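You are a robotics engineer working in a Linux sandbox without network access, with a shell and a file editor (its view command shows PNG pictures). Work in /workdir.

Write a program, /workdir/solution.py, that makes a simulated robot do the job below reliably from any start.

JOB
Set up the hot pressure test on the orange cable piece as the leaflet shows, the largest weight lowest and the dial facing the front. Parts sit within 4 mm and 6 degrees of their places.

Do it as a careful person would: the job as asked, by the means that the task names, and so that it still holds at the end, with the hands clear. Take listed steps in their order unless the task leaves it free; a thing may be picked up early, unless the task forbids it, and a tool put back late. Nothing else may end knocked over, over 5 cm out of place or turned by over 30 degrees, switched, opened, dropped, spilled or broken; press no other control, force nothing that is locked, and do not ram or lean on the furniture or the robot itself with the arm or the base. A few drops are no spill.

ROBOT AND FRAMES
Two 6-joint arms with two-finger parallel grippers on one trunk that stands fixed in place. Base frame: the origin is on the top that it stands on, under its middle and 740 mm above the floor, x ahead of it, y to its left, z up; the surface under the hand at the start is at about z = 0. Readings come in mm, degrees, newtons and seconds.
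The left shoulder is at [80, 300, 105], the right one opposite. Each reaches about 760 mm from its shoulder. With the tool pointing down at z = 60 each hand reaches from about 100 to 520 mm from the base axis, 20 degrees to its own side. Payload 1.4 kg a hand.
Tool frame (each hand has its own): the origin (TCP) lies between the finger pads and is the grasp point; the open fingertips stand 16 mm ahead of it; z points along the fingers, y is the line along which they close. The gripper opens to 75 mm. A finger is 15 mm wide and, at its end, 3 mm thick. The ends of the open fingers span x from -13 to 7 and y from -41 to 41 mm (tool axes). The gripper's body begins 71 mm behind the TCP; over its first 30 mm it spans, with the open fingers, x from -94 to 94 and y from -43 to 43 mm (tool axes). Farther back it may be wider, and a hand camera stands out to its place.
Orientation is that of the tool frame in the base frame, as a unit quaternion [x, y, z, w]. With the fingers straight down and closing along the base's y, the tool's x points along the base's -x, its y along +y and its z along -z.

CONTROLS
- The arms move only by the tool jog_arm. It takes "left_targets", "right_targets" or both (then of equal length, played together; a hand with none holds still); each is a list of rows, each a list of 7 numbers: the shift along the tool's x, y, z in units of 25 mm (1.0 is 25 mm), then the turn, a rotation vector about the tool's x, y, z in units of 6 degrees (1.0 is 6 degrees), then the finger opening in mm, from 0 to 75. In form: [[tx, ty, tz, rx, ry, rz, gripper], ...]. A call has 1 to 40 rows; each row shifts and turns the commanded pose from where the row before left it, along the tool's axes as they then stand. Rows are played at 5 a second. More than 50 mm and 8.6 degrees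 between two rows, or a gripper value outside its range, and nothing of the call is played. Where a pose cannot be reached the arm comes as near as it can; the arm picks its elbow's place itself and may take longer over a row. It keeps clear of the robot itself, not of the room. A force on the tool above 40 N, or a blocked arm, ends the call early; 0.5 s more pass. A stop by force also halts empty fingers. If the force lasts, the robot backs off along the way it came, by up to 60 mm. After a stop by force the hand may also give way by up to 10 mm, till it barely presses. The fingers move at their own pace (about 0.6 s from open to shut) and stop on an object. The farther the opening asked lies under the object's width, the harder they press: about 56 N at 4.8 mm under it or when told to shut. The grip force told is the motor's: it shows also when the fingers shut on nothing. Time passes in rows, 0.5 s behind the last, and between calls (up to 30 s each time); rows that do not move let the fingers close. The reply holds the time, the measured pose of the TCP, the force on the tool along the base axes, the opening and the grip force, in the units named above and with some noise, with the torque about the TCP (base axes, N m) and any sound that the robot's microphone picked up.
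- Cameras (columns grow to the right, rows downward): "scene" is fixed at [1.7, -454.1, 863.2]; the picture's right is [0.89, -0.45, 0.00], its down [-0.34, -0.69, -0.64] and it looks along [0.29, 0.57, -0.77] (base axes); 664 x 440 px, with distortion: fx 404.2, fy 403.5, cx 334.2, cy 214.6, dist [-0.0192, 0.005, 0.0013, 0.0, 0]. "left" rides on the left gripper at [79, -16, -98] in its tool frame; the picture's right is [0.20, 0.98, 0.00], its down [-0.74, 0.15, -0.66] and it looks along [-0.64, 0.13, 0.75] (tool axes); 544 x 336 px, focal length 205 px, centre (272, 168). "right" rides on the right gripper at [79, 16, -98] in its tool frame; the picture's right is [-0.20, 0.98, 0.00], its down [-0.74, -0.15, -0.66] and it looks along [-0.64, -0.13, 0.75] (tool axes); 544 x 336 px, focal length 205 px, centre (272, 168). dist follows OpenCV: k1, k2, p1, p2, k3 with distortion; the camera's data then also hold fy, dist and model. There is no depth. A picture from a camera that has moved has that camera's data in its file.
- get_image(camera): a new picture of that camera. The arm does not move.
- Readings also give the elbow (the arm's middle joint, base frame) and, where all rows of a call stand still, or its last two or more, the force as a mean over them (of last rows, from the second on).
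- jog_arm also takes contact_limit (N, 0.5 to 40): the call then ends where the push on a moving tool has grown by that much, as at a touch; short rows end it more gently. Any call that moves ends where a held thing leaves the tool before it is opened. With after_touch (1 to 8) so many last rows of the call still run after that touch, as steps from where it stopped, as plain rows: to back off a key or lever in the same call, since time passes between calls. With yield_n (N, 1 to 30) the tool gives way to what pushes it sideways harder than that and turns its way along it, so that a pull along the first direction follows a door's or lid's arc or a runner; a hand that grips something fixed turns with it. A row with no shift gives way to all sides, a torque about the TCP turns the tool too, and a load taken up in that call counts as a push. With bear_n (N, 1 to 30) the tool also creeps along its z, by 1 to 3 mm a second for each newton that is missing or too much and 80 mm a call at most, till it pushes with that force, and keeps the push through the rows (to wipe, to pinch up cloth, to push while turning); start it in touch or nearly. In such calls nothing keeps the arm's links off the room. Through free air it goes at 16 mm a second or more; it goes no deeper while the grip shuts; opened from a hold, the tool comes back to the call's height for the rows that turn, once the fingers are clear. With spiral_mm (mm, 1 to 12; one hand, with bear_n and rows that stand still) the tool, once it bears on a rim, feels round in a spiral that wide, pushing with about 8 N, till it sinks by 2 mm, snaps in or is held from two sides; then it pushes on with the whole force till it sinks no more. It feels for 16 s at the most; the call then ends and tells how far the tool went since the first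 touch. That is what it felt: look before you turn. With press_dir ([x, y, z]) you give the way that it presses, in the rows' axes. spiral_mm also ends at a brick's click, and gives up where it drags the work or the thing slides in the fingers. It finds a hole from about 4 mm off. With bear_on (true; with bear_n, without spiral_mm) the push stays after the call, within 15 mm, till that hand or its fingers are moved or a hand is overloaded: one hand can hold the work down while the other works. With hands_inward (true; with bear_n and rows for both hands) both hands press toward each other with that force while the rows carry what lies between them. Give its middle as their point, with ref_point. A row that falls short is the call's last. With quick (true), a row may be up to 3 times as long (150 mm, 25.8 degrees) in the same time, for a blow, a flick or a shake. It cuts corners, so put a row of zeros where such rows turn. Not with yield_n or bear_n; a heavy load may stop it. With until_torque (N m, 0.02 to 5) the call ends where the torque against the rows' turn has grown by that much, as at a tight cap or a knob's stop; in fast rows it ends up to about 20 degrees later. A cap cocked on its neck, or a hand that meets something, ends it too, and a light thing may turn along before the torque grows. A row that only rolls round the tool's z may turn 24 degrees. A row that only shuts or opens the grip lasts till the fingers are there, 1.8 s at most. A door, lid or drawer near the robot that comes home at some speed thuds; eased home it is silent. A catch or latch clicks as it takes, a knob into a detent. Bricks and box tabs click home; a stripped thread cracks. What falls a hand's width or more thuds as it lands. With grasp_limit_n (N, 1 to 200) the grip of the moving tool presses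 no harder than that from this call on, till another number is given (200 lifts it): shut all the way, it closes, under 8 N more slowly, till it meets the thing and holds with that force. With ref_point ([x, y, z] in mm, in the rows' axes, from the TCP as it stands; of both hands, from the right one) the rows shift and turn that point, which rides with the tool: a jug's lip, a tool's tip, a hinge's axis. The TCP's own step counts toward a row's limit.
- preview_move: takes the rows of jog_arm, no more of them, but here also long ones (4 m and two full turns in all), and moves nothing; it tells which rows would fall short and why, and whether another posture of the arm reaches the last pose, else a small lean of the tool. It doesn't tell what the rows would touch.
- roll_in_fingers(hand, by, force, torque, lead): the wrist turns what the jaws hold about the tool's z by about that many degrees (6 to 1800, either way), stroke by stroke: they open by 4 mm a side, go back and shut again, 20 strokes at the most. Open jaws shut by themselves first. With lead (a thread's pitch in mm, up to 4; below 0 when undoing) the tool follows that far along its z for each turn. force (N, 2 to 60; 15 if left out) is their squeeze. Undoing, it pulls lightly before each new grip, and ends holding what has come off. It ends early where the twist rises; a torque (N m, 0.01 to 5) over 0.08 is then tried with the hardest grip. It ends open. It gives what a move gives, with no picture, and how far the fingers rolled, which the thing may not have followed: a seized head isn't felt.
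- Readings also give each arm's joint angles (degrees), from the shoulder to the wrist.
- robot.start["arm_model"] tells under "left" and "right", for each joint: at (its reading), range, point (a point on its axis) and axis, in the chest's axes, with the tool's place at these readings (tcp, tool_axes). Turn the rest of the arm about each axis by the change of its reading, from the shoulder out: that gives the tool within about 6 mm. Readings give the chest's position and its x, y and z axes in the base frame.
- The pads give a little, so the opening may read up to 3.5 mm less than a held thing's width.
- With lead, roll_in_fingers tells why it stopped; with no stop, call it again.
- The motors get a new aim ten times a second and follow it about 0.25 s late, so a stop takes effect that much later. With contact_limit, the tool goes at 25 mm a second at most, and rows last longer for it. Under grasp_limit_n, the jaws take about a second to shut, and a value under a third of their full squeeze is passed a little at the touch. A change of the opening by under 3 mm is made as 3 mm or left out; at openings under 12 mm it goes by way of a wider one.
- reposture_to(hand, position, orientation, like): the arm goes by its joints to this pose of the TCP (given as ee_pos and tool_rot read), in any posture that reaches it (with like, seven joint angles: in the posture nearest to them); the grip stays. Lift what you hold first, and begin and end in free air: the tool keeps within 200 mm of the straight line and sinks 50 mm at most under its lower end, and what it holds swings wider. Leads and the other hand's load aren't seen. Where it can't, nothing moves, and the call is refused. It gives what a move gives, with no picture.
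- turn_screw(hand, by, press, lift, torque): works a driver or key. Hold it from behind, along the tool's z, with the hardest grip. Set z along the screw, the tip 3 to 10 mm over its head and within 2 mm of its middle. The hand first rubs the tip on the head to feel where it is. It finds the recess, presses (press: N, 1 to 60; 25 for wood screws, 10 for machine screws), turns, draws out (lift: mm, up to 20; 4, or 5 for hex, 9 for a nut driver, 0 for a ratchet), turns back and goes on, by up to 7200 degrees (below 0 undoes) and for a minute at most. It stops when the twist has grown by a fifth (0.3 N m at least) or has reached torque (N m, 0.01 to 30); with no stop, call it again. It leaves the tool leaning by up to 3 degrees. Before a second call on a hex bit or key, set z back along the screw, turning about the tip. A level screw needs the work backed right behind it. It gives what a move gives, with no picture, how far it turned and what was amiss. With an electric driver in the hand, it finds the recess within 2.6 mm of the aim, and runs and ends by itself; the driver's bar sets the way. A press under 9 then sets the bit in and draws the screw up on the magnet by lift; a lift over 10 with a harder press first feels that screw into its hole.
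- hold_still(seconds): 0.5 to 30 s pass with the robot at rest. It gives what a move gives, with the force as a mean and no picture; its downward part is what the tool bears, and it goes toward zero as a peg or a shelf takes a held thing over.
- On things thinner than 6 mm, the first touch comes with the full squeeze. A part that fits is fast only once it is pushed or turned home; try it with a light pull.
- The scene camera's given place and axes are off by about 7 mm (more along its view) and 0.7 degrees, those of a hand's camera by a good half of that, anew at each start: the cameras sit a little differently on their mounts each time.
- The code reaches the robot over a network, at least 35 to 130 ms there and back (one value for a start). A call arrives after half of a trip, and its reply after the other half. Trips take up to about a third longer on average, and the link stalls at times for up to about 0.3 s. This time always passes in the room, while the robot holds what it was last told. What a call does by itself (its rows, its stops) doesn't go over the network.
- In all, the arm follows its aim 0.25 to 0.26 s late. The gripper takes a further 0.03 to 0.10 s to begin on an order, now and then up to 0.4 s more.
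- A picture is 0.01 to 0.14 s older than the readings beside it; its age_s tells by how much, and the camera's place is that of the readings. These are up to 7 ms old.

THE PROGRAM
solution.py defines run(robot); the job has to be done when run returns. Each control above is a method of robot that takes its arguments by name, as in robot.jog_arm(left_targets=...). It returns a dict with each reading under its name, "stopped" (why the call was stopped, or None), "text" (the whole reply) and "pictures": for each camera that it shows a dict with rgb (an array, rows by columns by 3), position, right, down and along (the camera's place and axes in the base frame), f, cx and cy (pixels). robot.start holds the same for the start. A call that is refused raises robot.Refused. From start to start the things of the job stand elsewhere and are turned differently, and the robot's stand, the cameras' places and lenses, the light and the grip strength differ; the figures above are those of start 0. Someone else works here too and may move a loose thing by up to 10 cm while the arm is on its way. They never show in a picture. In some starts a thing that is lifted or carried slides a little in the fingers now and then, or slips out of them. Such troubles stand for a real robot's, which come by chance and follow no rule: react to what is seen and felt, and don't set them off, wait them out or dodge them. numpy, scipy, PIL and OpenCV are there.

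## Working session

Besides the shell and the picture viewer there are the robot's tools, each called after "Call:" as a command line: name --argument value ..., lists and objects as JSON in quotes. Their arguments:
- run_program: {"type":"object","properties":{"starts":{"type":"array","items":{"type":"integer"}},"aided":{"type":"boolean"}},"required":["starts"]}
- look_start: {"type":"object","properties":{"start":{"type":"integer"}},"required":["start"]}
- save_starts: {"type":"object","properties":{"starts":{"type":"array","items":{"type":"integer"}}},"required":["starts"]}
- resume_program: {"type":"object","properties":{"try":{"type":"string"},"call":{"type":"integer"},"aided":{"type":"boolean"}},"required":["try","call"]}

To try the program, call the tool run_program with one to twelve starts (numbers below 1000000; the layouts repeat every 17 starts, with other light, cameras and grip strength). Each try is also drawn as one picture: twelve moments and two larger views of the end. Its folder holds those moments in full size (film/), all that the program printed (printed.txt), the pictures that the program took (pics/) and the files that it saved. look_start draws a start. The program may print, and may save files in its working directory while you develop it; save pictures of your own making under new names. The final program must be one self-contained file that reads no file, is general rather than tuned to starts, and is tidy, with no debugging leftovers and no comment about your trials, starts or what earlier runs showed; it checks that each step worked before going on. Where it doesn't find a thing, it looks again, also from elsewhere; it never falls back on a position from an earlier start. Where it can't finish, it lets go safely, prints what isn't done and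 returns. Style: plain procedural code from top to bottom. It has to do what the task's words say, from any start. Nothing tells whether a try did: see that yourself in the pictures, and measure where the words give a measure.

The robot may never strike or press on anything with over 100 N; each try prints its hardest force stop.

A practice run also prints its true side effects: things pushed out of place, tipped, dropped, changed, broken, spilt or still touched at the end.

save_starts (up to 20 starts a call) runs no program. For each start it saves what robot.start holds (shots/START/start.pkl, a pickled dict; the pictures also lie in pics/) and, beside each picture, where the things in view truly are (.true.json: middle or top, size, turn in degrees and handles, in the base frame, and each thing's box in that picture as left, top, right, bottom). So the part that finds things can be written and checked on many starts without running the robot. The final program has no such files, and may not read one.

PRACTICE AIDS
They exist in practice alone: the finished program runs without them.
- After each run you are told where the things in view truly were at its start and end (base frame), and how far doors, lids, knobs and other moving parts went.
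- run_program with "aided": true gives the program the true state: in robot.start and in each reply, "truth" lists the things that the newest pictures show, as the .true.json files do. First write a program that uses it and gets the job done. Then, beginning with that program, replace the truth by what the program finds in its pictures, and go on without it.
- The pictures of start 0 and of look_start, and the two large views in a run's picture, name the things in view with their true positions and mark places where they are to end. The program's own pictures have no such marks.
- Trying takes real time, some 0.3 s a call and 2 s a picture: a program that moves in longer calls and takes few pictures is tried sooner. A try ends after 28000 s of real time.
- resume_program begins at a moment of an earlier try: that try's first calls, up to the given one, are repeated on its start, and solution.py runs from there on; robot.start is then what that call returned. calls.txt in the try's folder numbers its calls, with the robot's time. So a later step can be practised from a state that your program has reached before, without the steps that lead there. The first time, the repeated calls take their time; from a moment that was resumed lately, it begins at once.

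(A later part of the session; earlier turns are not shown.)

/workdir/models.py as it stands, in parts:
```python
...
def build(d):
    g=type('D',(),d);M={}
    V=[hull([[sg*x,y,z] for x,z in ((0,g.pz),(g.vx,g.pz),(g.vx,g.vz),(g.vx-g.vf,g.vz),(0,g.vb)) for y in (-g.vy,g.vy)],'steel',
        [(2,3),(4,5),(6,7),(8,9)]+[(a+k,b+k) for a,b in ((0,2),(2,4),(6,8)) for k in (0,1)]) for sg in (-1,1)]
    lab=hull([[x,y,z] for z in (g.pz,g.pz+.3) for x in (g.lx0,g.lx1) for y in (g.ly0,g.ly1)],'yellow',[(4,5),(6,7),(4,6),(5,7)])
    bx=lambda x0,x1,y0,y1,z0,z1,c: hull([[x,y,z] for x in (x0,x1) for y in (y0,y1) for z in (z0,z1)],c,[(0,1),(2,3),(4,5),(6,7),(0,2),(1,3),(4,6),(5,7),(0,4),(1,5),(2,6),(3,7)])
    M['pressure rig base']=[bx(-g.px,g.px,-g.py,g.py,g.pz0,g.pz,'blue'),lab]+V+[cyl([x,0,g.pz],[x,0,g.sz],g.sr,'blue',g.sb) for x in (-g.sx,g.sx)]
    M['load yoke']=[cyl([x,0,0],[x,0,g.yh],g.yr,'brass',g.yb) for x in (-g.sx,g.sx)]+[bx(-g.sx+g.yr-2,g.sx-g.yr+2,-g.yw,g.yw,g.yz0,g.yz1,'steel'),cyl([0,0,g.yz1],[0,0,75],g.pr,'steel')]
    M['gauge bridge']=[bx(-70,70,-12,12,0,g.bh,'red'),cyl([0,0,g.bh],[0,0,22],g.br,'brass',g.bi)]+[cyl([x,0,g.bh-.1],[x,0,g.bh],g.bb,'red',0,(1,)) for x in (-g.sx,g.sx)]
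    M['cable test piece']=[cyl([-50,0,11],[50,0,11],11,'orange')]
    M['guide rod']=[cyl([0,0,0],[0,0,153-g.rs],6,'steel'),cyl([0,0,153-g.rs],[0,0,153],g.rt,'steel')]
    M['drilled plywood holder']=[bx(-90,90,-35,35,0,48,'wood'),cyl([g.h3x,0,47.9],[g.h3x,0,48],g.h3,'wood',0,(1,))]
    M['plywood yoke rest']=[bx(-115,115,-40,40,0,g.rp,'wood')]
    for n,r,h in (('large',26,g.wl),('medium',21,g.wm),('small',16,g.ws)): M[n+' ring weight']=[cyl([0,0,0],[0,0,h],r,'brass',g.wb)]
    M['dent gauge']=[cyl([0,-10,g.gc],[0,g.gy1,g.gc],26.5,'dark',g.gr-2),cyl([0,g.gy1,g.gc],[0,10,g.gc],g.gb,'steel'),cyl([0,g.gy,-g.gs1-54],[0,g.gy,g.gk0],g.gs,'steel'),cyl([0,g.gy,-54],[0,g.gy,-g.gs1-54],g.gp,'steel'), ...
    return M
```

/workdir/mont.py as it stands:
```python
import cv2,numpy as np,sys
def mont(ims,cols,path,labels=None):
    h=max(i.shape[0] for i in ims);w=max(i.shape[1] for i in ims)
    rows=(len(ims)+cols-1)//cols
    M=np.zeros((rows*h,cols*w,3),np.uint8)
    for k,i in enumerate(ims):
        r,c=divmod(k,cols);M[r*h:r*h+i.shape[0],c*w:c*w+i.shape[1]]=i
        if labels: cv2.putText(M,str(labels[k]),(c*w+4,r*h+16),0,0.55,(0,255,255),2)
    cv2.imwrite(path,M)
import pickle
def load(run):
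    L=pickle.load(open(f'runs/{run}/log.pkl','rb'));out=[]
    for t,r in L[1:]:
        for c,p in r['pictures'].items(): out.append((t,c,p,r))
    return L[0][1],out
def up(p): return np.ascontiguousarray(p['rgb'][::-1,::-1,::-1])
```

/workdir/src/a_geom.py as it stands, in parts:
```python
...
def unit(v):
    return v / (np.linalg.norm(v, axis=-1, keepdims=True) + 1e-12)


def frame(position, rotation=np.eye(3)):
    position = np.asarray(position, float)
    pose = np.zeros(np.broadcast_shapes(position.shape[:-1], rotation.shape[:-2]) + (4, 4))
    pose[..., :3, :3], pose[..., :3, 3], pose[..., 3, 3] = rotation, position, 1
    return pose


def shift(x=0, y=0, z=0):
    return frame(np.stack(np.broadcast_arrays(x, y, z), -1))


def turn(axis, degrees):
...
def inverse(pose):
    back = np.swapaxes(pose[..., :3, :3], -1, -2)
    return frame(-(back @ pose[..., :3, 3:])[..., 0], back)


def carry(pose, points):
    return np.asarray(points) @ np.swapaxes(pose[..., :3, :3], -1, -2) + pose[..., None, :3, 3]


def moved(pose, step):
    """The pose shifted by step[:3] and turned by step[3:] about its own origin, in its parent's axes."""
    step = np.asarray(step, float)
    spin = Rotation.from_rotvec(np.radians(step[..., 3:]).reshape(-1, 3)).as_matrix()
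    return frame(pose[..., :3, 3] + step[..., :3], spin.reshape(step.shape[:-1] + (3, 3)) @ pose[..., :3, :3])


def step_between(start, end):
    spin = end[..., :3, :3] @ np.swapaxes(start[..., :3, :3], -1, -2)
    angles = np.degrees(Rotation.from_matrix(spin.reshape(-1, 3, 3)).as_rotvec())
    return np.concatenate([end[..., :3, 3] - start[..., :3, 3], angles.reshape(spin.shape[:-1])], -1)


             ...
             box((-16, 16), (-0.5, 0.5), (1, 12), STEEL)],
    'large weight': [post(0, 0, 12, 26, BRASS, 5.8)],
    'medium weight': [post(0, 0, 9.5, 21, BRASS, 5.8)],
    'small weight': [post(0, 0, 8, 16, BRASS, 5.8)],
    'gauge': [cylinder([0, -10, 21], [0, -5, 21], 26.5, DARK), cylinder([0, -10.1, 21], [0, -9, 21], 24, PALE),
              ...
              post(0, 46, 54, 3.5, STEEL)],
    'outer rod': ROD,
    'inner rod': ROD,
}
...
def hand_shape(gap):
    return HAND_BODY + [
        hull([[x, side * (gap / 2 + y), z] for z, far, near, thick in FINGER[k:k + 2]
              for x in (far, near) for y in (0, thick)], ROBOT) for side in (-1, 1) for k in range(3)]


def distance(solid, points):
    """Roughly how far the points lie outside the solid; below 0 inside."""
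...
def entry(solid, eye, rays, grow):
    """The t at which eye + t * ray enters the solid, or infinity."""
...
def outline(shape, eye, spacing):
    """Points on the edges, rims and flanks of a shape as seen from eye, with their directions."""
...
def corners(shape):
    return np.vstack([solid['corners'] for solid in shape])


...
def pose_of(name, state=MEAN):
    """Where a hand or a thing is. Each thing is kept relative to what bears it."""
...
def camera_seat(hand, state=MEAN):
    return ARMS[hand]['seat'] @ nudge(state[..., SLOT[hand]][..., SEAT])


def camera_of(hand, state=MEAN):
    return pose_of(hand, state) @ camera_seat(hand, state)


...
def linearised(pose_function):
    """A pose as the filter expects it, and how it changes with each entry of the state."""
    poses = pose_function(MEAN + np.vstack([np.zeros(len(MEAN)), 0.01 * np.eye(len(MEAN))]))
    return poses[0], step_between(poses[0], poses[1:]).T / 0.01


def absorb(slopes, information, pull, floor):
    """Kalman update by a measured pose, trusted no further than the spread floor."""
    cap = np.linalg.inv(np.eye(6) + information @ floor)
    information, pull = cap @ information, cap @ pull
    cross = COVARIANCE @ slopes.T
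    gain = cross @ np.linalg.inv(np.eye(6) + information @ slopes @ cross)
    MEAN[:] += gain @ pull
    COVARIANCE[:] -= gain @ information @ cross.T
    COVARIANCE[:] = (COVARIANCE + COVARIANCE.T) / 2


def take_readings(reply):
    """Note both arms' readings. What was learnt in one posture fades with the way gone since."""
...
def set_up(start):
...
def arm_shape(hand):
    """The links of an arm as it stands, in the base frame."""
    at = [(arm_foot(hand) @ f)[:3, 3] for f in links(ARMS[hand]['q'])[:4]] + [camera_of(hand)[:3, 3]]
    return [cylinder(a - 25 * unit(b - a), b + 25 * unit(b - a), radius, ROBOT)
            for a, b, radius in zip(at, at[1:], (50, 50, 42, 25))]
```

View /workdir/v/a.png

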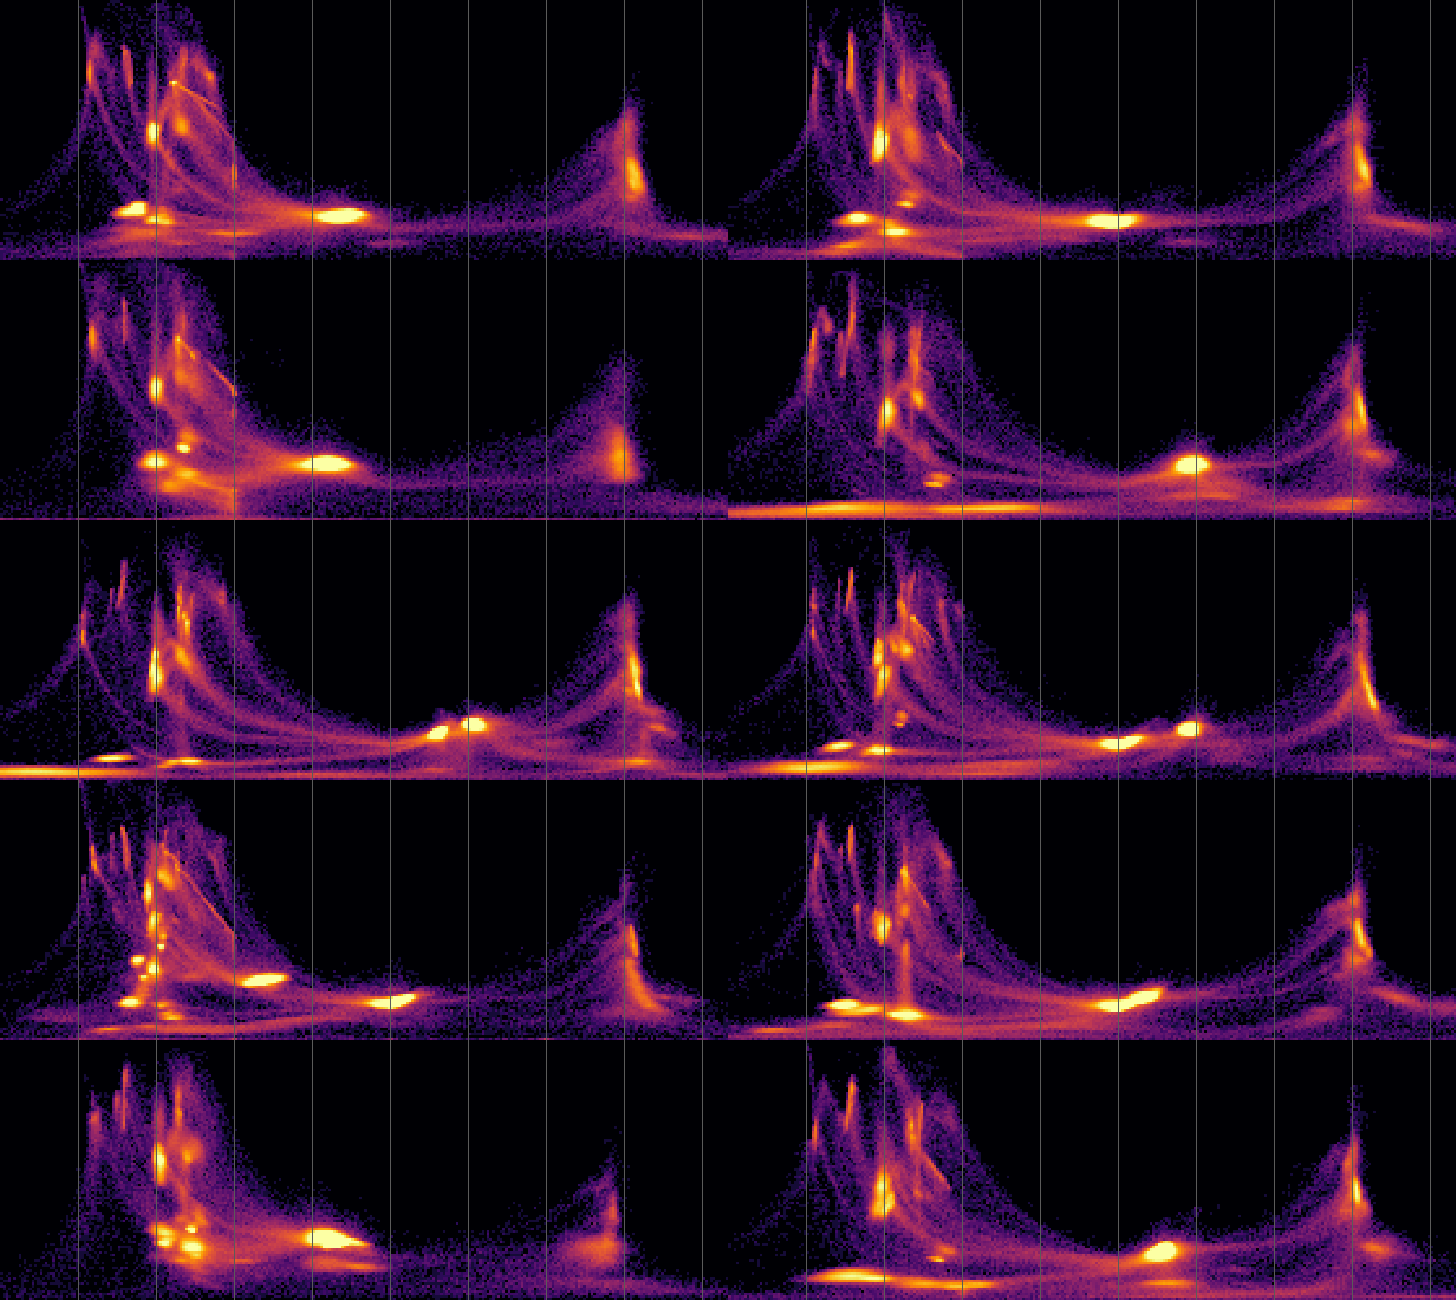

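```bash
cd /workdir/src && cat > b_see.py <<'E'


# ---------------------------------------------------------------- pictures

def ramp(values, zero, one):
    return np.clip((values - zero) / (one - zero), 0, 1)


def project(hand, points):
    focal, cx, cy = ARMS[hand]['lens']
    return points[..., :2] / np.maximum(points[..., 2:], 1) * focal + [cx, cy]


def rays_through(hand, pixels):
    focal, cx, cy = ARMS[hand]['lens']
    return np.concatenate([(pixels - [cx, cy]) / focal, np.ones(pixels.shape[:-1] + (1,))], -1)


def on_level(hand, pixels, height):
    """Where the rays through these pixels meet a level plane, and how far they go to it."""
    camera = camera_of(hand)
    rays = unit(rays_through(hand, pixels)) @ camera[:3, :3].T
    way = (height - camera[2, 3]) / np.minimum(rays[..., 2], -1e-3)
    return camera[:3, 3] + way[..., None] * rays, np.abs(way)


def develop(hand, rgb):
    """A picture with maps of how well each pixel suits each colour, white-balanced on the green top."""
    soft = cv2.GaussianBlur(rgb.astype(np.float32), (0, 0), 0.6) + 1
    pixels = np.dstack(np.meshgrid(np.arange(0, rgb.shape[1], 4), np.arange(0, rgb.shape[0], 4)))
    sample = soft[::4, ::4]
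    green = (sample[..., 1] > np.maximum(1.04 * sample[..., 2], sample[..., 0])) & (sample[..., 1] > 55)
    green &= (on_level(hand, pixels, 0)[1] < 600) & (sample[..., 2] > 0.6 * sample[..., 1])
    if green.sum() > 200:
        ARMS[hand]['top colour'] = np.median(sample[green], 0)
    balanced = soft * np.float32([115, 145, 120] / ARMS[hand].get('top colour', np.array([115, 145, 120])))
    hue, saturation, value = cv2.split(cv2.cvtColor(balanced, cv2.COLOR_RGB2HSV))
    hue = (hue + 30) % 360 - 30
    vivid = ramp(saturation, 0.22, 0.36) * ramp(saturation * value, 7, 16)

    def band(a, b, c, d):
        return vivid * np.minimum(ramp(hue, a, b), ramp(hue, d, c))

    maps = np.zeros((ROBOT + 1,) + hue.shape, np.float32)
    tint = np.log(balanced / np.float32([115, 145, 120]))
    off = np.hypot(tint[..., 0] - tint[..., 1], tint[..., 2] - tint[..., 1])
    maps[TABLE] = ramp(off, 0.2, 0.09) * ramp(value, 70, 100)
    maps[BLUE] = band(175, 195, 235, 250)
    maps[RED] = band(-25, -15, 7, 12)
    maps[ORANGE] = band(4, 9, 21, 26)
    maps[WOOD] = np.maximum(band(19, 24, 33, 38), band(19, 24, 50, 65) * ramp(value, 110, 80))
    maps[BRASS] = band(30, 36, 66, 85)
    maps[STEEL] = np.clip(1 - maps[TABLE] - np.maximum(maps[BLUE], band(-25, -15, 66, 85)), 0, 1)
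    maps[PALE] = maps[STEEL] * ramp(value, 75, 110)
    maps[DARK] = ramp(value, 90, 55)
    return dict(hand=hand, soft=soft * np.float32(145 / np.median(soft[..., 1].max(1))), maps=maps)


def in_picture(picture, pixels, border=3):
    height, width = picture['soft'].shape[:2]
    return ((pixels > border) & (pixels < [width - 1 - border, height - 1 - border])).all(-1)


def suits(picture, colour, pixels):
    _, height, width = picture['maps'].shape
    at = np.rint(pixels).astype(int)
    return picture['maps'][colour, at[..., 1].clip(0, height - 1), at[..., 0].clip(0, width - 1)]


def scenery(hand, names):
    """What the camera has before it: shape, pose in the camera, and the margin that it hides."""
    back = inverse(camera_of(hand))
    other = 'left' if hand == 'right' else 'right'
    scene = [(hand_shape(ARMS[h]['gap']), back @ pose_of(h), margin) for h, margin in ((hand, 1.5), (other, 10))]
    return scene + [(FRAMEWORK + arm_shape(other), back, 8)] + [
        (SHAPES[name], back @ pose_of(name), -0.3) for name in names]


def cast(scene, rays):
    """How far along each ray the first solid lies, and its colour."""
    nearest, colours = np.full(len(rays), np.inf), np.full(len(rays), TABLE)
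    slopes = rays[:, :2] / rays[:, 2:]
    for shape, pose, grow in scene:
        eye, local = inverse(pose)[:3, 3], rays @ pose[:3, :3]
        for solid in shape:
            ends = carry(pose, solid['corners'])
            span = ends[:, :2] / np.maximum(ends[:, 2:], 1)
            if (ends[:, 2].max() < 0 or (span.min(0) > slopes.max(0) + 0.05).any()
                    or (span.max(0) < slopes.min(0) - 0.05).any()):
                continue
            t = entry(solid, eye, local, grow)
            colours[t < nearest] = solid['colour']
            nearest = np.minimum(nearest, t)
    return nearest, colours


def covered(picture, scene):
    """Mask of the pixels that these shapes take up."""
    mask = np.zeros(picture['soft'].shape[:2], np.uint8)
    for shape, pose, _ in scene:
        for solid in shape:
            ends = carry(pose, solid['corners'])
            if ends[:, 2].max() > 30:
                pixels = project(picture['hand'], np.maximum(ends, [-np.inf, -np.inf, 10]))
                cv2.fillConvexPoly(mask, cv2.convexHull(np.rint(pixels).astype(np.int32)), 1)
    return cv2.dilate(mask, np.ones((7, 7), np.uint8)) > 0


def contour(picture, shape, pose, scene):
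    """The visible outline: points, normals in the picture, and the colours due on both sides of them."""
    hand = picture['hand']
    spacing = max(np.linalg.norm(pose[:3, 3]), 100) / ARMS[hand]['lens'][0] * 2.5
    points, directions = outline(shape, inverse(pose)[:3, 3], spacing)
    seen = carry(pose, points)
    pixels = project(hand, seen)
    along = project(hand, seen + 0.1 * directions @ pose[:3, :3].T) - pixels
    normals = unit(along)[:, ::-1] * [1, -1]
    keep = (seen[:, 2] > 25) & in_picture(picture, pixels) & (np.linalg.norm(along, axis=1) * seen[:, 2] > 4)
    if not keep.any():
        return points[keep], normals[keep], np.zeros((2, 0), int)
    points, seen, pixels, normals = points[keep], seen[keep], pixels[keep], normals[keep]
    rays = np.vstack([seen] + [rays_through(hand, pixels + side * normals) * seen[:, 2:] for side in (-1.5, 1.5)])
    nearest, colours = (a.reshape(3, -1) for a in cast(scene + [(shape, pose, -0.3)], rays))
    keep = (nearest[0] > 1) & ((nearest[1:] > 1) | (colours[1:] != ROBOT)).all(0)
    return points[keep], normals[keep], colours[1:, keep]


def find_edges(picture, pixels, normals, sides, reach):
    """Look along each normal for the edge: its offset in pixels and how convincing it is."""
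    pitch = max(0.5, reach / 10)
    offsets = np.arange(-round(reach / pitch) - 5, round(reach / pitch) + 6) * pitch
    line = pixels[:, None] + offsets[:, None] * normals[:, None]
    profile = 0
    for aside in (-0.8, 0, 0.8):
        at = np.float32(line + aside * normals[:, None, ::-1] * [1, -1])
        profile = profile + cv2.remap(picture['soft'], at[..., 0], at[..., 1], cv2.INTER_CUBIC,
                                      borderMode=cv2.BORDER_REPLICATE) / 3
    change = profile[:, 2:] - profile[:, :-2]
    grey = change.mean(2, keepdims=True)
    strength = np.sqrt(np.sum((change - 0.65 * grey) ** 2, 2))
    before, here, after = strength[:, 3:-5], strength[:, 4:-4], strength[:, 5:-3]
    lean = suits(picture, sides[0][:, None], line) - suits(picture, sides[1][:, None], line)
    count = here.shape[1]
    split = sum(lean[:, 5 - k:5 - k + count] - lean[:, 5 + k:5 + k + count] for k in (2, 3, 4)) / 3
    plain = (sides[0] == sides[1])[:, None]
    merit = here / (here + 4) * np.where(plain, 0.5 * (reach < 5), np.clip(0.25 + split, 0.05, 1))
    merit = merit * (here >= before) * (here >= after) * in_picture(picture, line[:, 5:-5], 1)
    best = np.arange(len(pixels)), (merit * np.exp(-(offsets[5:-5] / reach) ** 2)).argmax(1)
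    fine = (before - after)[best] / np.minimum((before - 2 * here + after)[best], -1e-6)
    return offsets[5:-5][best[1]] + pitch / 2 * fine.clip(-1, 1), merit[best]


def pixel_slopes(hand, seen, normals, origin):
    """How far points move along their normals for each entry of a step about origin."""
    push = np.c_[normals, -np.sum(normals * seen[:, :2], 1) / seen[:, 2]] * ARMS[hand]['lens'][0] / seen[:, 2:]
    return np.c_[push, np.radians(np.cross(seen - origin, push))]


def fit(picture, shape, start, prior, scene, widest=20):
    """Fit a shape's pose in the camera to the picture's edges, from start with covariance prior."""
    hand, pose, reach = picture['hand'], start, None
    firmness = np.linalg.inv(prior + 1e-6 * np.eye(6))
    for attempt in range(12):
        if attempt % 3 == 0:
            points, normals, sides = contour(picture, shape, pose, scene)
        if len(points) < 12:
            return dict(count=0, score=0, pose=pose)
        seen = carry(pose, points)
        slopes = pixel_slopes(hand, seen, normals, pose[:3, 3])
        if reach is None:
            reach = np.clip(3 * np.sqrt(np.sum(slopes @ prior * slopes, 1).max()), 3, widest)
        offsets, merit = find_edges(picture, project(hand, seen), normals, sides, max(reach, 2))
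        noise, step, gone = max(reach / 4, 0.4), np.zeros(6), step_between(start, pose)
        for _ in range(3):
            weights = merit ** 2 / (noise ** 2 + (offsets - slopes @ step) ** 2) / 2
            information, pull = slopes.T * weights @ slopes, slopes.T * weights @ offsets
            step = np.linalg.solve(information + firmness, pull - firmness @ gone)
        pose = moved(pose, step)
        if reach < 1.3:
            break
        reach *= 0.85 if np.abs(slopes @ step).max() > reach / 2 else 0.6
    match = merit * ramp(np.abs(offsets - slopes @ step), 1.5, 0.6)
    telling = (sides[0] != sides[1]) & (sides != MIRROR).all(0)
    return dict(pose=pose, information=information, pull=pull + information @ gone, count=telling.sum(),
                score=ramp(match[telling], 0.1, 0.5).sum() / (telling.sum() + 2), misfit=gone @ firmness @ gone)


def calibrate_seat(picture):
    """Learn where the camera sits from the outlines of the open fingers."""
    hand = picture['hand']
    strokes = [([6.4, 2.6, 17], [6.5, 7.4, -10.7], 6), ([6.5, 7.4, -10.7], [6.6, 22.5, -47.5], 14),
               ([-46, 0, -46], [-7.5, 0, 14], 14), ([6, -0.1, 16], [6.4, 2.6, 17], 1)]
    points, directions = [], []
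    for side in (-1, 1):
        for a, b, count in strokes:
            a, b = ((np.array(p) + [0, ARMS[hand]['gap'] / 2, 0]) * [1, side, 1] for p in (a, b))
            points.append(a + np.outer((np.arange(count) + 1) / (count + 1), b - a))
            directions.append(np.tile(side * unit(b - a), (count, 1)))
    points, directions = np.vstack(points), np.vstack(directions)
    start, by_state = linearised(lambda state: inverse(camera_seat(hand, state)))
    prior, pose, grey = by_state @ COVARIANCE @ by_state.T, start, picture['soft'].mean(2)
    firmness = np.linalg.inv(prior)
    for reach in (16, 12, 8, 5, 3, 2, 2):
        seen = carry(pose, points)
        pixels = project(hand, seen)
        normals = unit(project(hand, seen + 0.1 * directions @ pose[:3, :3].T) - pixels)[:, ::-1] * [-1, 1]
        slopes = pixel_slopes(hand, seen, normals, pose[:3, 3])
        reach = min(reach, 2 + 3 * np.sqrt(np.sum(slopes @ prior * slopes, 1).max()))
        along = np.arange(-reach - 1, reach + 1.1, 0.5)
        at = np.float32(pixels[:, None] + along[:, None] * normals[:, None])
        profile = cv2.remap(grey, at[..., 0], at[..., 1], cv2.INTER_CUBIC)
        rise = profile[:, 2:] - profile[:, :-2]
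        before, here, after = rise[:, :-2], rise[:, 1:-1], rise[:, 2:]
        merit = np.maximum(here, 0) * (here >= before) * (here >= after) / (profile[:, :-4] + 20)
        best = np.arange(len(points)), merit.argmax(1)
        fine = (before - after)[best] / np.minimum((before - 2 * here + after)[best], -1e-6)
        offsets, step, gone = along[2:-2][best[1]] + fine.clip(-1, 1) / 4, np.zeros(6), step_between(start, pose)
        for _ in range(4):
            weights = ramp(merit[best], 0.05, 0.3) / ((reach / 5) ** 2 + (offsets - slopes @ step) ** 2) / 2
            information, pull = slopes.T * weights @ slopes, slopes.T * weights @ offsets
            step = np.linalg.solve(information + firmness, pull - firmness @ gone)
        pose = moved(pose, step)
    if np.mean(np.abs(offsets - slopes @ step) < 0.6) > 0.6:
        absorb(by_state, information, pull + information @ gone, np.diag([.15, .15, .4, .1, .1, .1]) ** 2)


# ---------------------------------------------------------------- finding things

# How each thing may lie on the top, the colour to look for, and a point of it that has this colour.
UPRIGHT = np.eye(4)
LIES = {
    'base': [UPRIGHT], 'holder': [UPRIGHT], 'rest': [UPRIGHT],
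    'bridge': [UPRIGHT, shift(z=12) @ turn('x', 90), shift(z=22) @ turn('x', 180)],
    'cable': [shift(z=31), shift(z=11)],
    'yoke': [UPRIGHT, shift(z=3) @ turn('x', 18), shift(z=12) @ turn('x', 90)],
    'gauge': [shift(z=10) @ turn('x', -90), shift(z=10) @ turn('x', 90)],
}
LIES.update({name: [UPRIGHT] for name in WEIGHTS})
LIES.update({name: [shift(z=6) @ turn('x', 90)] for name in RODS})
MARKS = {BLUE: ['base'], WOOD: ['holder', 'rest'], RED: ['bridge'], ORANGE: ['cable'],
         BRASS: ['yoke', *WEIGHTS], PALE: ['gauge'], STEEL: RODS}
LABEL = np.array([[x, y, 12] for x in (-72, -62, -52, -42, -32) for y in (-43, -31)], float)
GRID = np.dstack(np.meshgrid(np.arange(-500, 1000, 10), np.arange(-1100, 1100, 10), [0], indexing='ij'))
ROOM = {key: np.zeros(GRID.shape[:2]) for key in ('looks', 'green', 'height')}


def lying_spread(name):
    if name == 'yoke':
        return [40, 40, 4, 10, 10, 30]
    if name in ('base', 'holder', 'rest'):
        return [40, 40, 0.3, 0.2, 0.2, 30]
    return [40, 40, 0.6, 0.8, 0.8, 30]


def filling(shape):
    """Points spread through a shape, with their colours."""
    random = np.random.default_rng(0)
    ends = corners(shape)
    points = random.uniform(ends.min(0), ends.max(0), (4000, 3))
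    depths = np.array([distance(solid, points) for solid in shape])
    colours = np.array([solid['colour'] for solid in shape])[depths.argmin(0)]
    inside = depths.min(0) < -0.5
    return points[inside][:90], colours[inside][:90]


FILLING = {name: filling(shape) for name, shape in SHAPES.items()}


def trust_floor(name, pose):
    """The least error of one picture's fit: larger along the view and for rough things."""
    sight, far = unit(pose[:3, 3]), np.linalg.norm(pose[:3, 3])
    floor = np.diag([(0.1 + far / 1500) ** 2] * 3 + [(0.2 + far / 1000) ** 2] * 3)
    floor[:3, :3] += np.outer(sight, sight) * (far * far / 2500 / np.ptp(corners(SHAPES[name]), axis=0).max() * 3) ** 2
    return floor * (4 if name in ('holder', 'rest', 'cable') else 1)


def expected_view(hand, name):
    return linearised(lambda state: inverse(camera_of(hand, state)) @ pose_of(name, state))


def track(picture, name):
    """Fit a known thing where it is expected and learn from it. True, False, or None if it is not in view."""
    hand = picture['hand']
    start, slopes = expected_view(hand, name)
    if np.linalg.norm(start[:3, 3]) > 620:
        return None
    scene = scenery(hand, [other for other in THINGS if other != name and not THINGS[other]['lost']])
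    result = fit(picture, SHAPES[name], start, slopes @ COVARIANCE @ slopes.T + trust_floor(name, start), scene)
    picture['fits'][name] = result
    if result['count'] < 15:
        return None
    if result['score'] < 0.5 or result['misfit'] > 40:
        return False if result['count'] > 25 else None
    absorb(slopes, result['information'], result['pull'], trust_floor(name, start))
    return True


def guesses(picture, name, colour, pixels, taken):
    """The likeliest poses on the top of a thing that shows as this patch of colour."""
    hand, random = picture['hand'], np.random.default_rng(0)
    back = inverse(camera_of(hand))
    points, colours = FILLING[name]
    marked = points[np.isin(colours, (colour, MIRROR))]
    found = []
    for lie in LIES[name][:1 if name == 'bridge' and not ROOM.get('dropped') else None]:
        poses = turn('z', random.uniform(0, 360, 1500)) @ lie
        anchors = carry(poses, random.choice(marked, 1500)[:, None])[:, 0]
        poses = frame(on_level(hand, random.choice(pixels, 1500), anchors[:, 2])[0] - anchors) @ poses
        for spread in (1, 0.4, 0):
            at = project(hand, carry(back @ poses, points))
            known = in_picture(picture, at, 0)
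            index = np.rint(np.where(known[..., None], at, 0)).astype(int)
            known &= ~taken[index[..., 1], index[..., 0]]
            agree = np.maximum(suits(picture, np.where(colours == MIRROR, STEEL, colours), at), suits(picture, colour, at))
            scores = np.where(known, agree, 0.6).mean(1)
            poses = poses[np.argsort(-scores)[:40]]
            if spread:
                poses = moved(np.repeat(poses, 12, 0), random.normal(size=(480, 6)) * [5, 5, 0, 0, 0, 8] * spread)
        middles = carry(poses, points).mean(1)
        apart = np.abs(step_between(poses[0], poses)[:, 5]) + np.linalg.norm(middles - middles[0], axis=1) > 25
        if scores.max() > 0.55:
            found += [poses[0]] + ([] if name in WEIGHTS else list(poses[apart][:1]))
    return found


def try_poses(picture, name, poses, spread, scene):
    """The best fit of a thing from these first poses."""
    hand = picture['hand']
    axes = np.kron(np.eye(2), camera_of(hand)[:3, :3].T)
    results = []
    for pose in poses:
        start, slopes = linearised(lambda state: inverse(camera_of(hand, state)) @ pose)
        prior = slopes @ COVARIANCE @ slopes.T + axes @ np.diag(np.square(spread)) @ axes.T
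        result = fit(picture, SHAPES[name], start, prior, scene, 9)
        results.append(dict(result, name=name, first=pose, merit=result['score'] - 3 / (result['count'] + 5)))
    return results


def adopt(picture, result):
    """Enter a newly found thing, at the place of its fit."""
    name, first, hand = result['name'], result['first'], picture['hand']
    if name in THINGS and name in ('base', 'holder') and (pose_of(name)[:3, 0] @ first[:3, 0]) < 0:
        first, result['pose'] = first @ turn('z', 180), result['pose'] @ turn('z', 180)
    put(name, None, first, lying_spread(name))
    start, slopes = expected_view(hand, name)
    absorb(slopes, result['information'], result['information'] @ step_between(start, result['pose']),
           trust_floor(name, start))
    picture['fits'][name] = result
    picture['seen'][name] = True


def search(picture):
    """Look for the things that are not accounted for among the unexplained patches of colour."""
    hand = picture['hand']
    for colour, names in MARKS.items():
        explained = [name for name in THINGS if not THINGS[name]['lost']]
        if all(name in explained for name in names) or (colour == STEEL and not ROOM.get('dropped')):
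            continue
        taken = covered(picture, scenery(hand, explained))
        patch = cv2.morphologyEx(np.uint8((picture['maps'][colour] > 0.5) & ~taken), cv2.MORPH_CLOSE, np.ones((3, 3)))
        count, labels, stats, centres = cv2.connectedComponentsWithStats(patch)
        for k in np.argsort(-stats[1:, 4])[:14] + 1:
            explained = [name for name in THINGS if not THINGS[name]['lost']]
            blob = (labels == k) & ~covered(picture, scenery(hand, explained))
            way = on_level(hand, centres[k], 10)[1]
            area = blob.sum() * (way / ARMS[hand]['lens'][0]) ** 2
            if way > 620 or blob.sum() < 25 or not 150 < area < (60000 if colour in (BLUE, WOOD) else 9000):
                continue
            ring = (cv2.dilate(np.uint8(blob), np.ones((13, 13))) > 0) & ~blob & ~taken
            if picture['maps'][TABLE][ring].sum() < 0.15 * ring.sum():
                continue
            pixels, scene = np.argwhere(blob)[:, ::-1].astype(float), scenery(hand, explained)
            results = [result for name in names if name not in explained for result in try_poses(
                picture, name, guesses(picture, name, colour, pixels, taken), lying_spread(name), scene)]
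            best = max(results, key=lambda result: result['merit'], default=None)
            if best:
                picture['tried'].append(best)
            if best and best['merit'] > 0.6 and best['misfit'] < 20:
                adopt(picture, best)


def search_holder(picture):
    """Look for the rods in the holder's holes, whichever way round it stands."""
    if not picture['seen'].get('holder'):
        return
    missing = [name for name in RODS if name not in THINGS or (THINGS[name]['lost'] and THINGS[name]['on'] == 'holder')]
    if not missing:
        return
    hand, spread = picture['hand'], [1, 1, 0.5, 1.2, 1.2, 1]
    scene = scenery(hand, [name for name in THINGS if not THINGS[name]['lost']])
    holes = {'outer rod': -60, 'inner rod': -10}
    options = []
    for way in (1, -1):
        seats = {name: shift(way * holes[name], 0, 6) for name in missing}
        results = []
        for name, seat in seats.items():
            start, slopes = linearised(lambda state: inverse(camera_of(hand, state)) @ pose_of('holder', state) @ seat)
            results.append(fit(picture, ROD, start, slopes @ COVARIANCE @ slopes.T + np.diag([2.] * 6), scene, 5))
        options.append((min(result['score'] * (result['count'] > 25) for result in results), seats))
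    (worse, _), (better, seats) = sorted(options, key=lambda option: option[0])
    if better > 0.5 and better > worse + 0.15:
        for name, seat in seats.items():
            put(name, 'holder', seat, spread)
            picture['seen'][name] = track(picture, name)


def read_label(picture):
    """Add up the evidence on which side of the base its yellow label is."""
    hand = picture['hand']
    scene = scenery(hand, [name for name in THINGS if not THINGS[name]['lost']])
    for way in (1, -1):
        seen = carry(inverse(camera_of(hand)) @ pose_of('base'), LABEL * [way, way, 1])
        pixels = project(hand, seen)
        clear = in_picture(picture, pixels) & (cast(scene, seen)[0] > 1)
        ROOM['front'] = ROOM.get('front', 0) + way * np.sum(
            clear * (suits(picture, BRASS, pixels) - suits(picture, BLUE, pixels)))


def map_room(picture):
    """Where the top never shows green, something tall may stand: keep off it, the more the deeper in."""
    hand = picture['hand']
    seen = carry(inverse(camera_of(hand)), GRID)
    pixels = project(hand, seen)
    valid = (seen[..., 2] > 30) & (np.linalg.norm(seen, axis=2) < 800) & in_picture(picture, pixels)
    index = np.rint(pixels[valid]).astype(int)
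    valid[valid] = ~covered(picture, scenery(hand, list(THINGS)))[index[:, 1], index[:, 0]]
    ROOM['looks'] += valid
    ROOM['green'] += valid & (suits(picture, TABLE, pixels) > 0.6)
    free = ROOM['green'] > 0.25 * ROOM['looks']
    for name in THINGS:
        free |= np.min([distance(solid, carry(inverse(pose_of(name)), GRID)) for solid in SHAPES[name]], 0) < 30
    blocked = cv2.morphologyEx(np.uint8((ROOM['looks'] > 0) & ~free), cv2.MORPH_CLOSE, np.ones((3, 3)))
    blocked = cv2.morphologyEx(blocked, cv2.MORPH_OPEN, np.ones((9, 9)))
    ROOM['height'] = np.minimum(22 * distance_transform_edt(blocked), 300)


def interpret(hand, rgb):
    """Learn all that a picture of this hand tells. Gives, for each thing in view, whether it was where expected."""
    picture = dict(develop(hand, rgb), seen={}, fits={}, tried=[])
    arm = ARMS[hand]
    if arm['gap'] > 70 and arm.get('calibrations', 0) < 5:
        arm['calibrations'] = arm.get('calibrations', 0) + 1
        calibrate_seat(picture)
    COVARIANCE[SLOT[hand], SLOT[hand]] += np.diag(np.r_[0.01 * ARM_SPREAD[:18], 0.3 * ARM_SPREAD[WANDER], [0] * 6] ** 2)
    for name in [name for name in NAMES if name in THINGS]:
        picture['seen'][name] = track(picture, name)
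        if picture['seen'][name] is not None:
            THINGS[name]['lost'] = not picture['seen'][name]
    search(picture)
    search_holder(picture)
    if picture['seen'].get('base'):
        read_label(picture)
    map_room(picture)
    return picture
E
cd /workdir && cat > dev.py <<'E'
import sys,pickle,time,types,glob,os
import numpy as np,cv2
from mont import *
np.set_printoptions(precision=2,suppress=True,linewidth=170)
def fresh(parts='ab'):
    m=types.ModuleType('S');src=''.join(open(f).read() for f in sorted(glob.glob('/workdir/src/?_*.py')) if os.path.basename(f)[0] in parts)
    open('/tmp/S.py','w').write(src);exec(compile(src,'/tmp/S.py','exec'),m.__dict__);return m
TN={'base':'pressure rig base','holder':'drilled plywood holder','rest':'plywood yoke rest','bridge':'gauge bridge','cable':'cable test piece','yoke':'load yoke','large weight':'large ring weight','medium weight':'medium ring weight','small weight':'small ring weight','gauge':'dent gauge','outer rod':'guide rod','inner rod':'guide rod'}
def err(S,name,truth):
    T=S.pose_of(name);e=S.corners(S.SHAPES[name]);c=S.carry(T,[(e.min(0)+e.max(0))/2])[0]
    ts=[t for t in truth if t['name']==TN[name]]
    if not ts: return None
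    t=min(ts,key=lambda t:np.linalg.norm(c-t['centre']));yaw=np.degrees(np.arctan2(T[1,0],T[0,0]))
    dy=0 if 'weight' in name or 'rod' in name else (yaw-t['yaw']+90)%180-90
    return np.r_[c-t['centre'],dy,np.degrees(np.arccos(abs(T[2,2])))-t['tilt']]
def draw(S,pic,rgb,s=2,names=None):
    im=cv2.resize(np.ascontiguousarray(rgb[...,::-1]),None,fx=s,fy=s,interpolation=cv2.INTER_CUBIC);h=pic['hand'];txt=[]
    def one(n,T,col,label):
        P,_,sd=S.contour(pic,S.SHAPES[n],T,S.scenery(h,[o for o in S.THINGS if o!=n and not S.THINGS[o]['lost']]));uv=S.project(h,S.carry(T,P))
        for u in uv: cv2.circle(im,tuple(((u+.5)*s*16-8).round().astype(int)),int(5*s),col,-1,cv2.LINE_AA,4)
        if len(uv): txt.append((label,uv.mean(0)*s,col))
    for n in S.THINGS:
        if names and n not in names: continue
        f=pic['fits'].get(n,{});ok=pic['seen'].get(n)
        one(n,S.inverse(S.camera_of(h))@S.pose_of(n),(255,0,255) if ok else (255,255,0) if ok is None else (0,0,255),'%s %.2f/%d'%(n[:3],f.get('score',0),f.get('count',0)))
    for r in pic.get('tried',[]):
        if r['count'] and pic['fits'].get(r['name']) is not r: one(r['name'],r['pose'],(0,255,255),'?%s %.2f'%(r['name'][:3],r['merit']))
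    im=np.ascontiguousarray(im[::-1,::-1])
    for l,u,col in txt: cv2.putText(im,l,(int(im.shape[1]-u[0])-30,int(im.shape[0]-u[1])-22),0,.42,col,1,cv2.LINE_AA)
    return im
E
cat > t9.py <<'E'
from dev import *
for s in sys.argv[1].split(','):
    S=fresh();st,L=load(f'008_start{s}');S.set_up(st);truth=list(st['truth']);ims=[];t0=time.time()
    for t,c,p,r in L: truth+=r.get('truth',[])
    for t,c,p,r in L:
        if c=='scene': continue
        S.take_readings(r);pic=S.interpret(c,p['rgb'])
        if len(sys.argv)>2: ims.append(draw(S,pic,p['rgb'],1.5))
    print('start',s,'%.0fs'%(time.time()-t0),'front %.0f'%S.ROOM.get('front',0),'seat',S.MEAN[24:27],S.MEAN[54:57],'missing',[n for n in S.NAMES if n not in S.THINGS],'lost',[n for n in S.THINGS if S.THINGS[n]['lost']])
    print('   ',' '.join(n[:3]+str(err(S,n,truth).round().astype(int)).replace('  ',' ') for n in S.THINGS))
    if ims: mont([ims[int(k)] for k in sys.argv[2].split(',')],2,'v/a.png')
E
export OMP_NUM_THREADS=1; python t9.py 1 0,1,2,4,5,8
```

```text
start 1 5s front -105 seat [-1.95 -0.95 -3.67] [-0.81  2.21  2.14] missing ['outer rod', 'inner rod'] lost []
    bas[-8 0 1 1 0] hol[-9 3 0 1 0] bri[-7 0 0 0 1] res[ -6 -1 -11  0  0] lar[-6 -3 0 0 1] yok[-8 -3 0 0 0] sma[-6 -4 0 0 0] gau[-35  1  1 69  0] med[-7 -3 -1 0 0] cab[-6 -1 0 0 0]
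```

View /workdir/v/a.png

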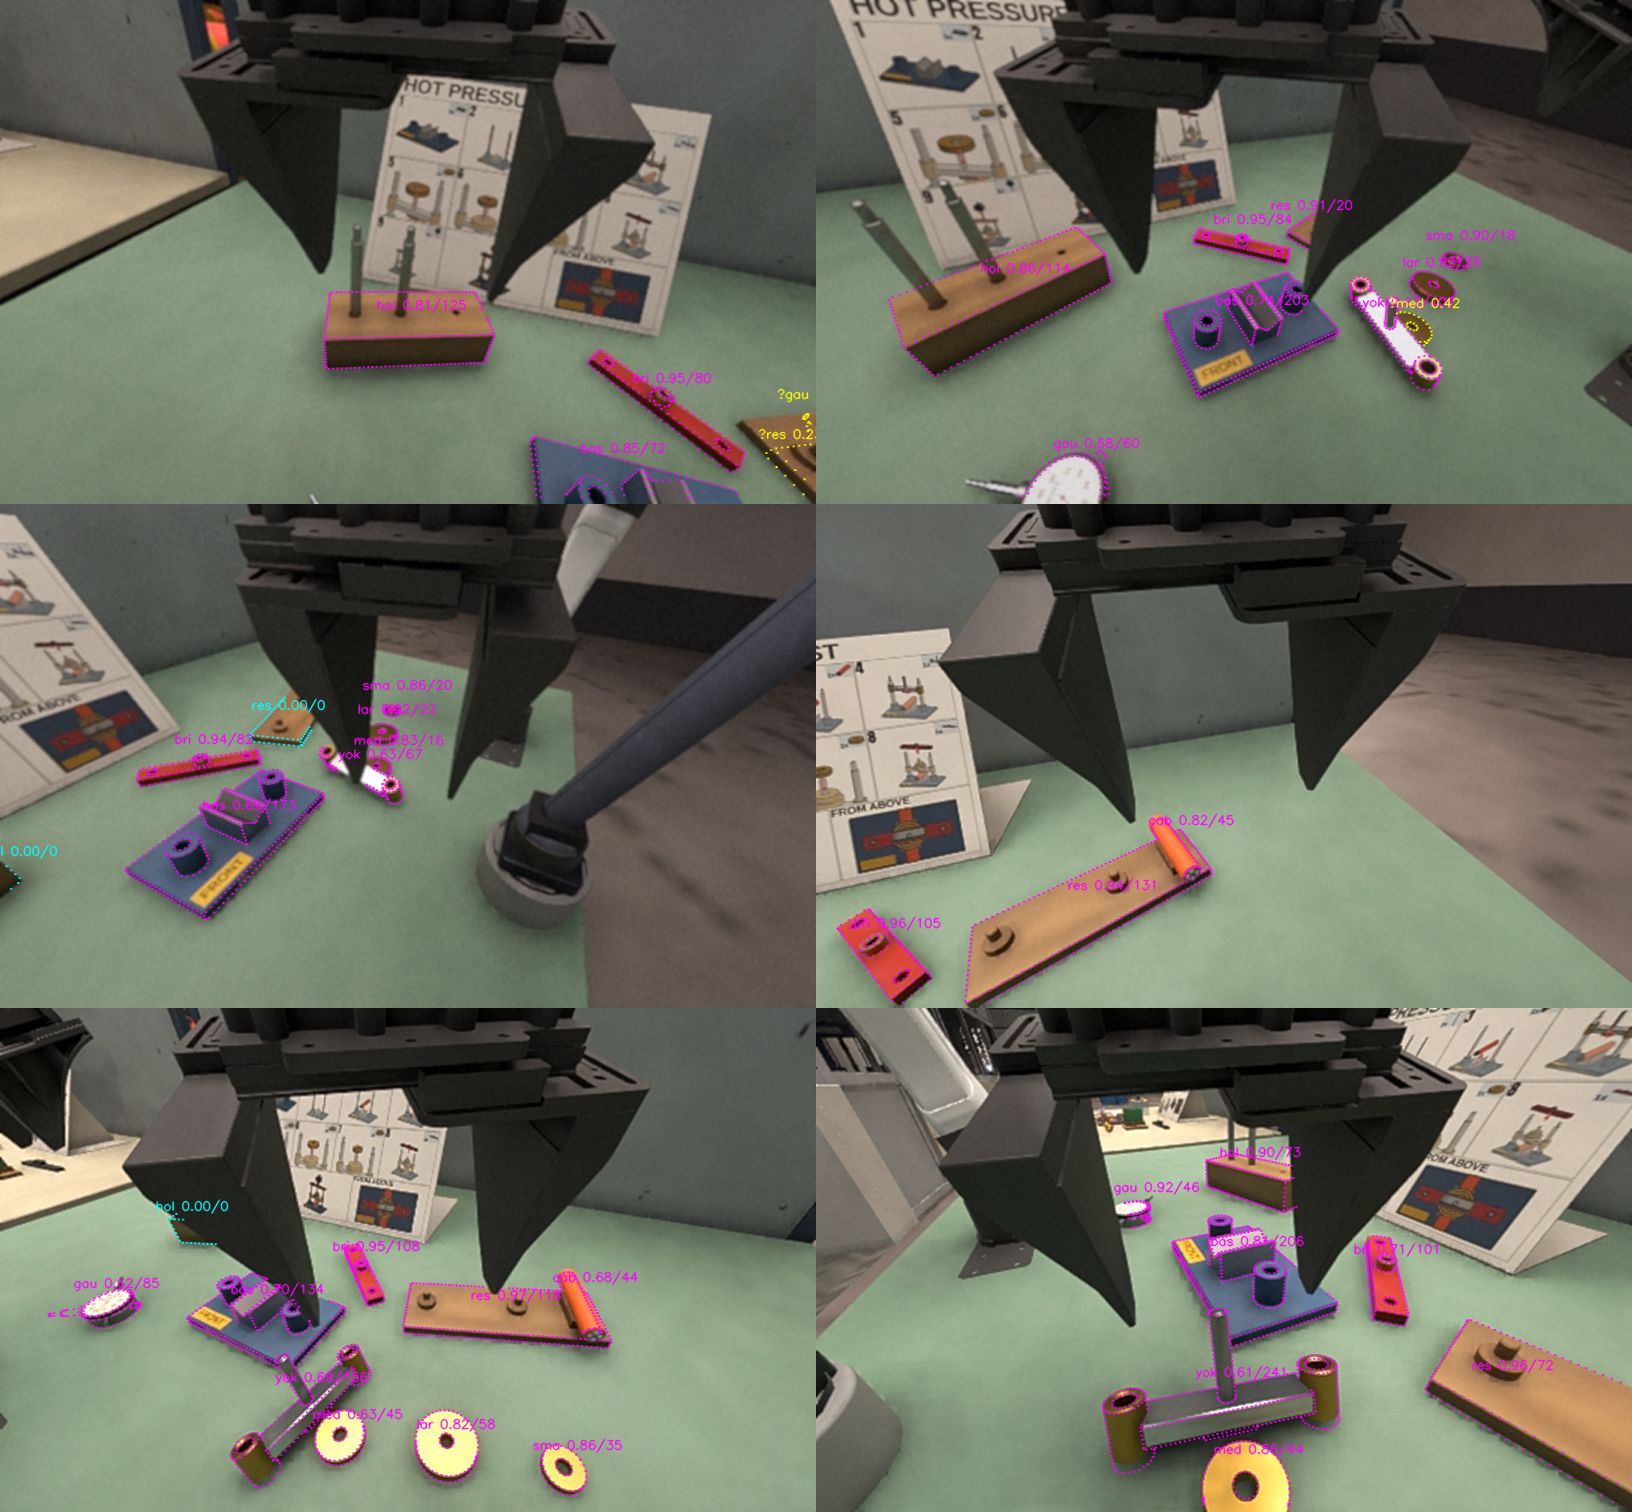

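```bash
cd /workdir && cat > t10.py <<'E'
from dev import *
ims=[]
for s,k in ((1,0),(2,0),(11,1),(14,0),(6,0),(15,0)):
    S=fresh();st,L=load(f'008_start{s}');S.set_up(st)
    for t,c,p,r in L[:k+1]:
        S.take_readings(r);pic=S.interpret(c,p['rgb'])
    if 'holder' not in S.THINGS: continue
    out=[]
    for x in (-60,-10,10,60):
        start,sl=S.linearised(lambda z:S.inverse(S.camera_of(c,z))@S.pose_of('holder',z)@S.shift(x,0,6))
        f=S.fit(pic,S.ROD,start,sl@S.COVARIANCE@sl.T+np.diag([2.]*6),S.scenery(c,['holder']),5);out.append((x,round(f['score'],2),f['count']))
    print(s,out)
    u=S.project(c,S.carry(S.inverse(S.camera_of(c))@S.pose_of('holder'),[[0,0,80]]))[0].astype(int)
    m=pic['maps'];V=np.dstack([m[S.STEEL],m[S.TABLE],np.maximum(m[S.WOOD],m[S.BRASS])])*255
    for im in (p['rgb'][...,::-1],V.astype(np.uint8)): ims.append(cv2.resize(cv2.copyMakeBorder(im,80,80,80,80,0)[u[1]:u[1]+160,u[0]:u[0]+160][::-1,::-1],None,fx=2.4,fy=2.4))
mont(ims,4,'v/a.png')
E
python t10.py
```

```text
1 [(-60, np.float64(0.09), np.int64(56)), (-10, np.float64(0.03), np.int64(58)), (10, np.float64(0.09), np.int64(58)), (60, np.float64(0.54), np.int64(60))]
2 [(-60, np.float64(0.02), np.int64(40)), (-10, np.float64(0.04), np.int64(58)), (10, np.float64(0.21), np.int64(58)), (60, np.float64(0.69), np.int64(60))]
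14 [(-60, np.float64(0.16), np.int64(60)), (-10, np.float64(0.0), np.int64(57)), (10, np.float64(0.77), np.int64(56)), (60, np.float64(0.43), np.int64(19))]
6 [(-60, np.float64(0.0), np.int64(72)), (-10, np.float64(0.02), np.int64(68)), (10, np.float64(0.49), np.int64(69)), (60, np.float64(0.67), np.int64(64))]
15 [(-60, np.float64(0.06), np.int64(49)), (-10, np.float64(0.08), np.int64(64)), (10, np.float64(0.69), np.int64(60)), (60, np.float64(0.72), np.int64(54))]
```

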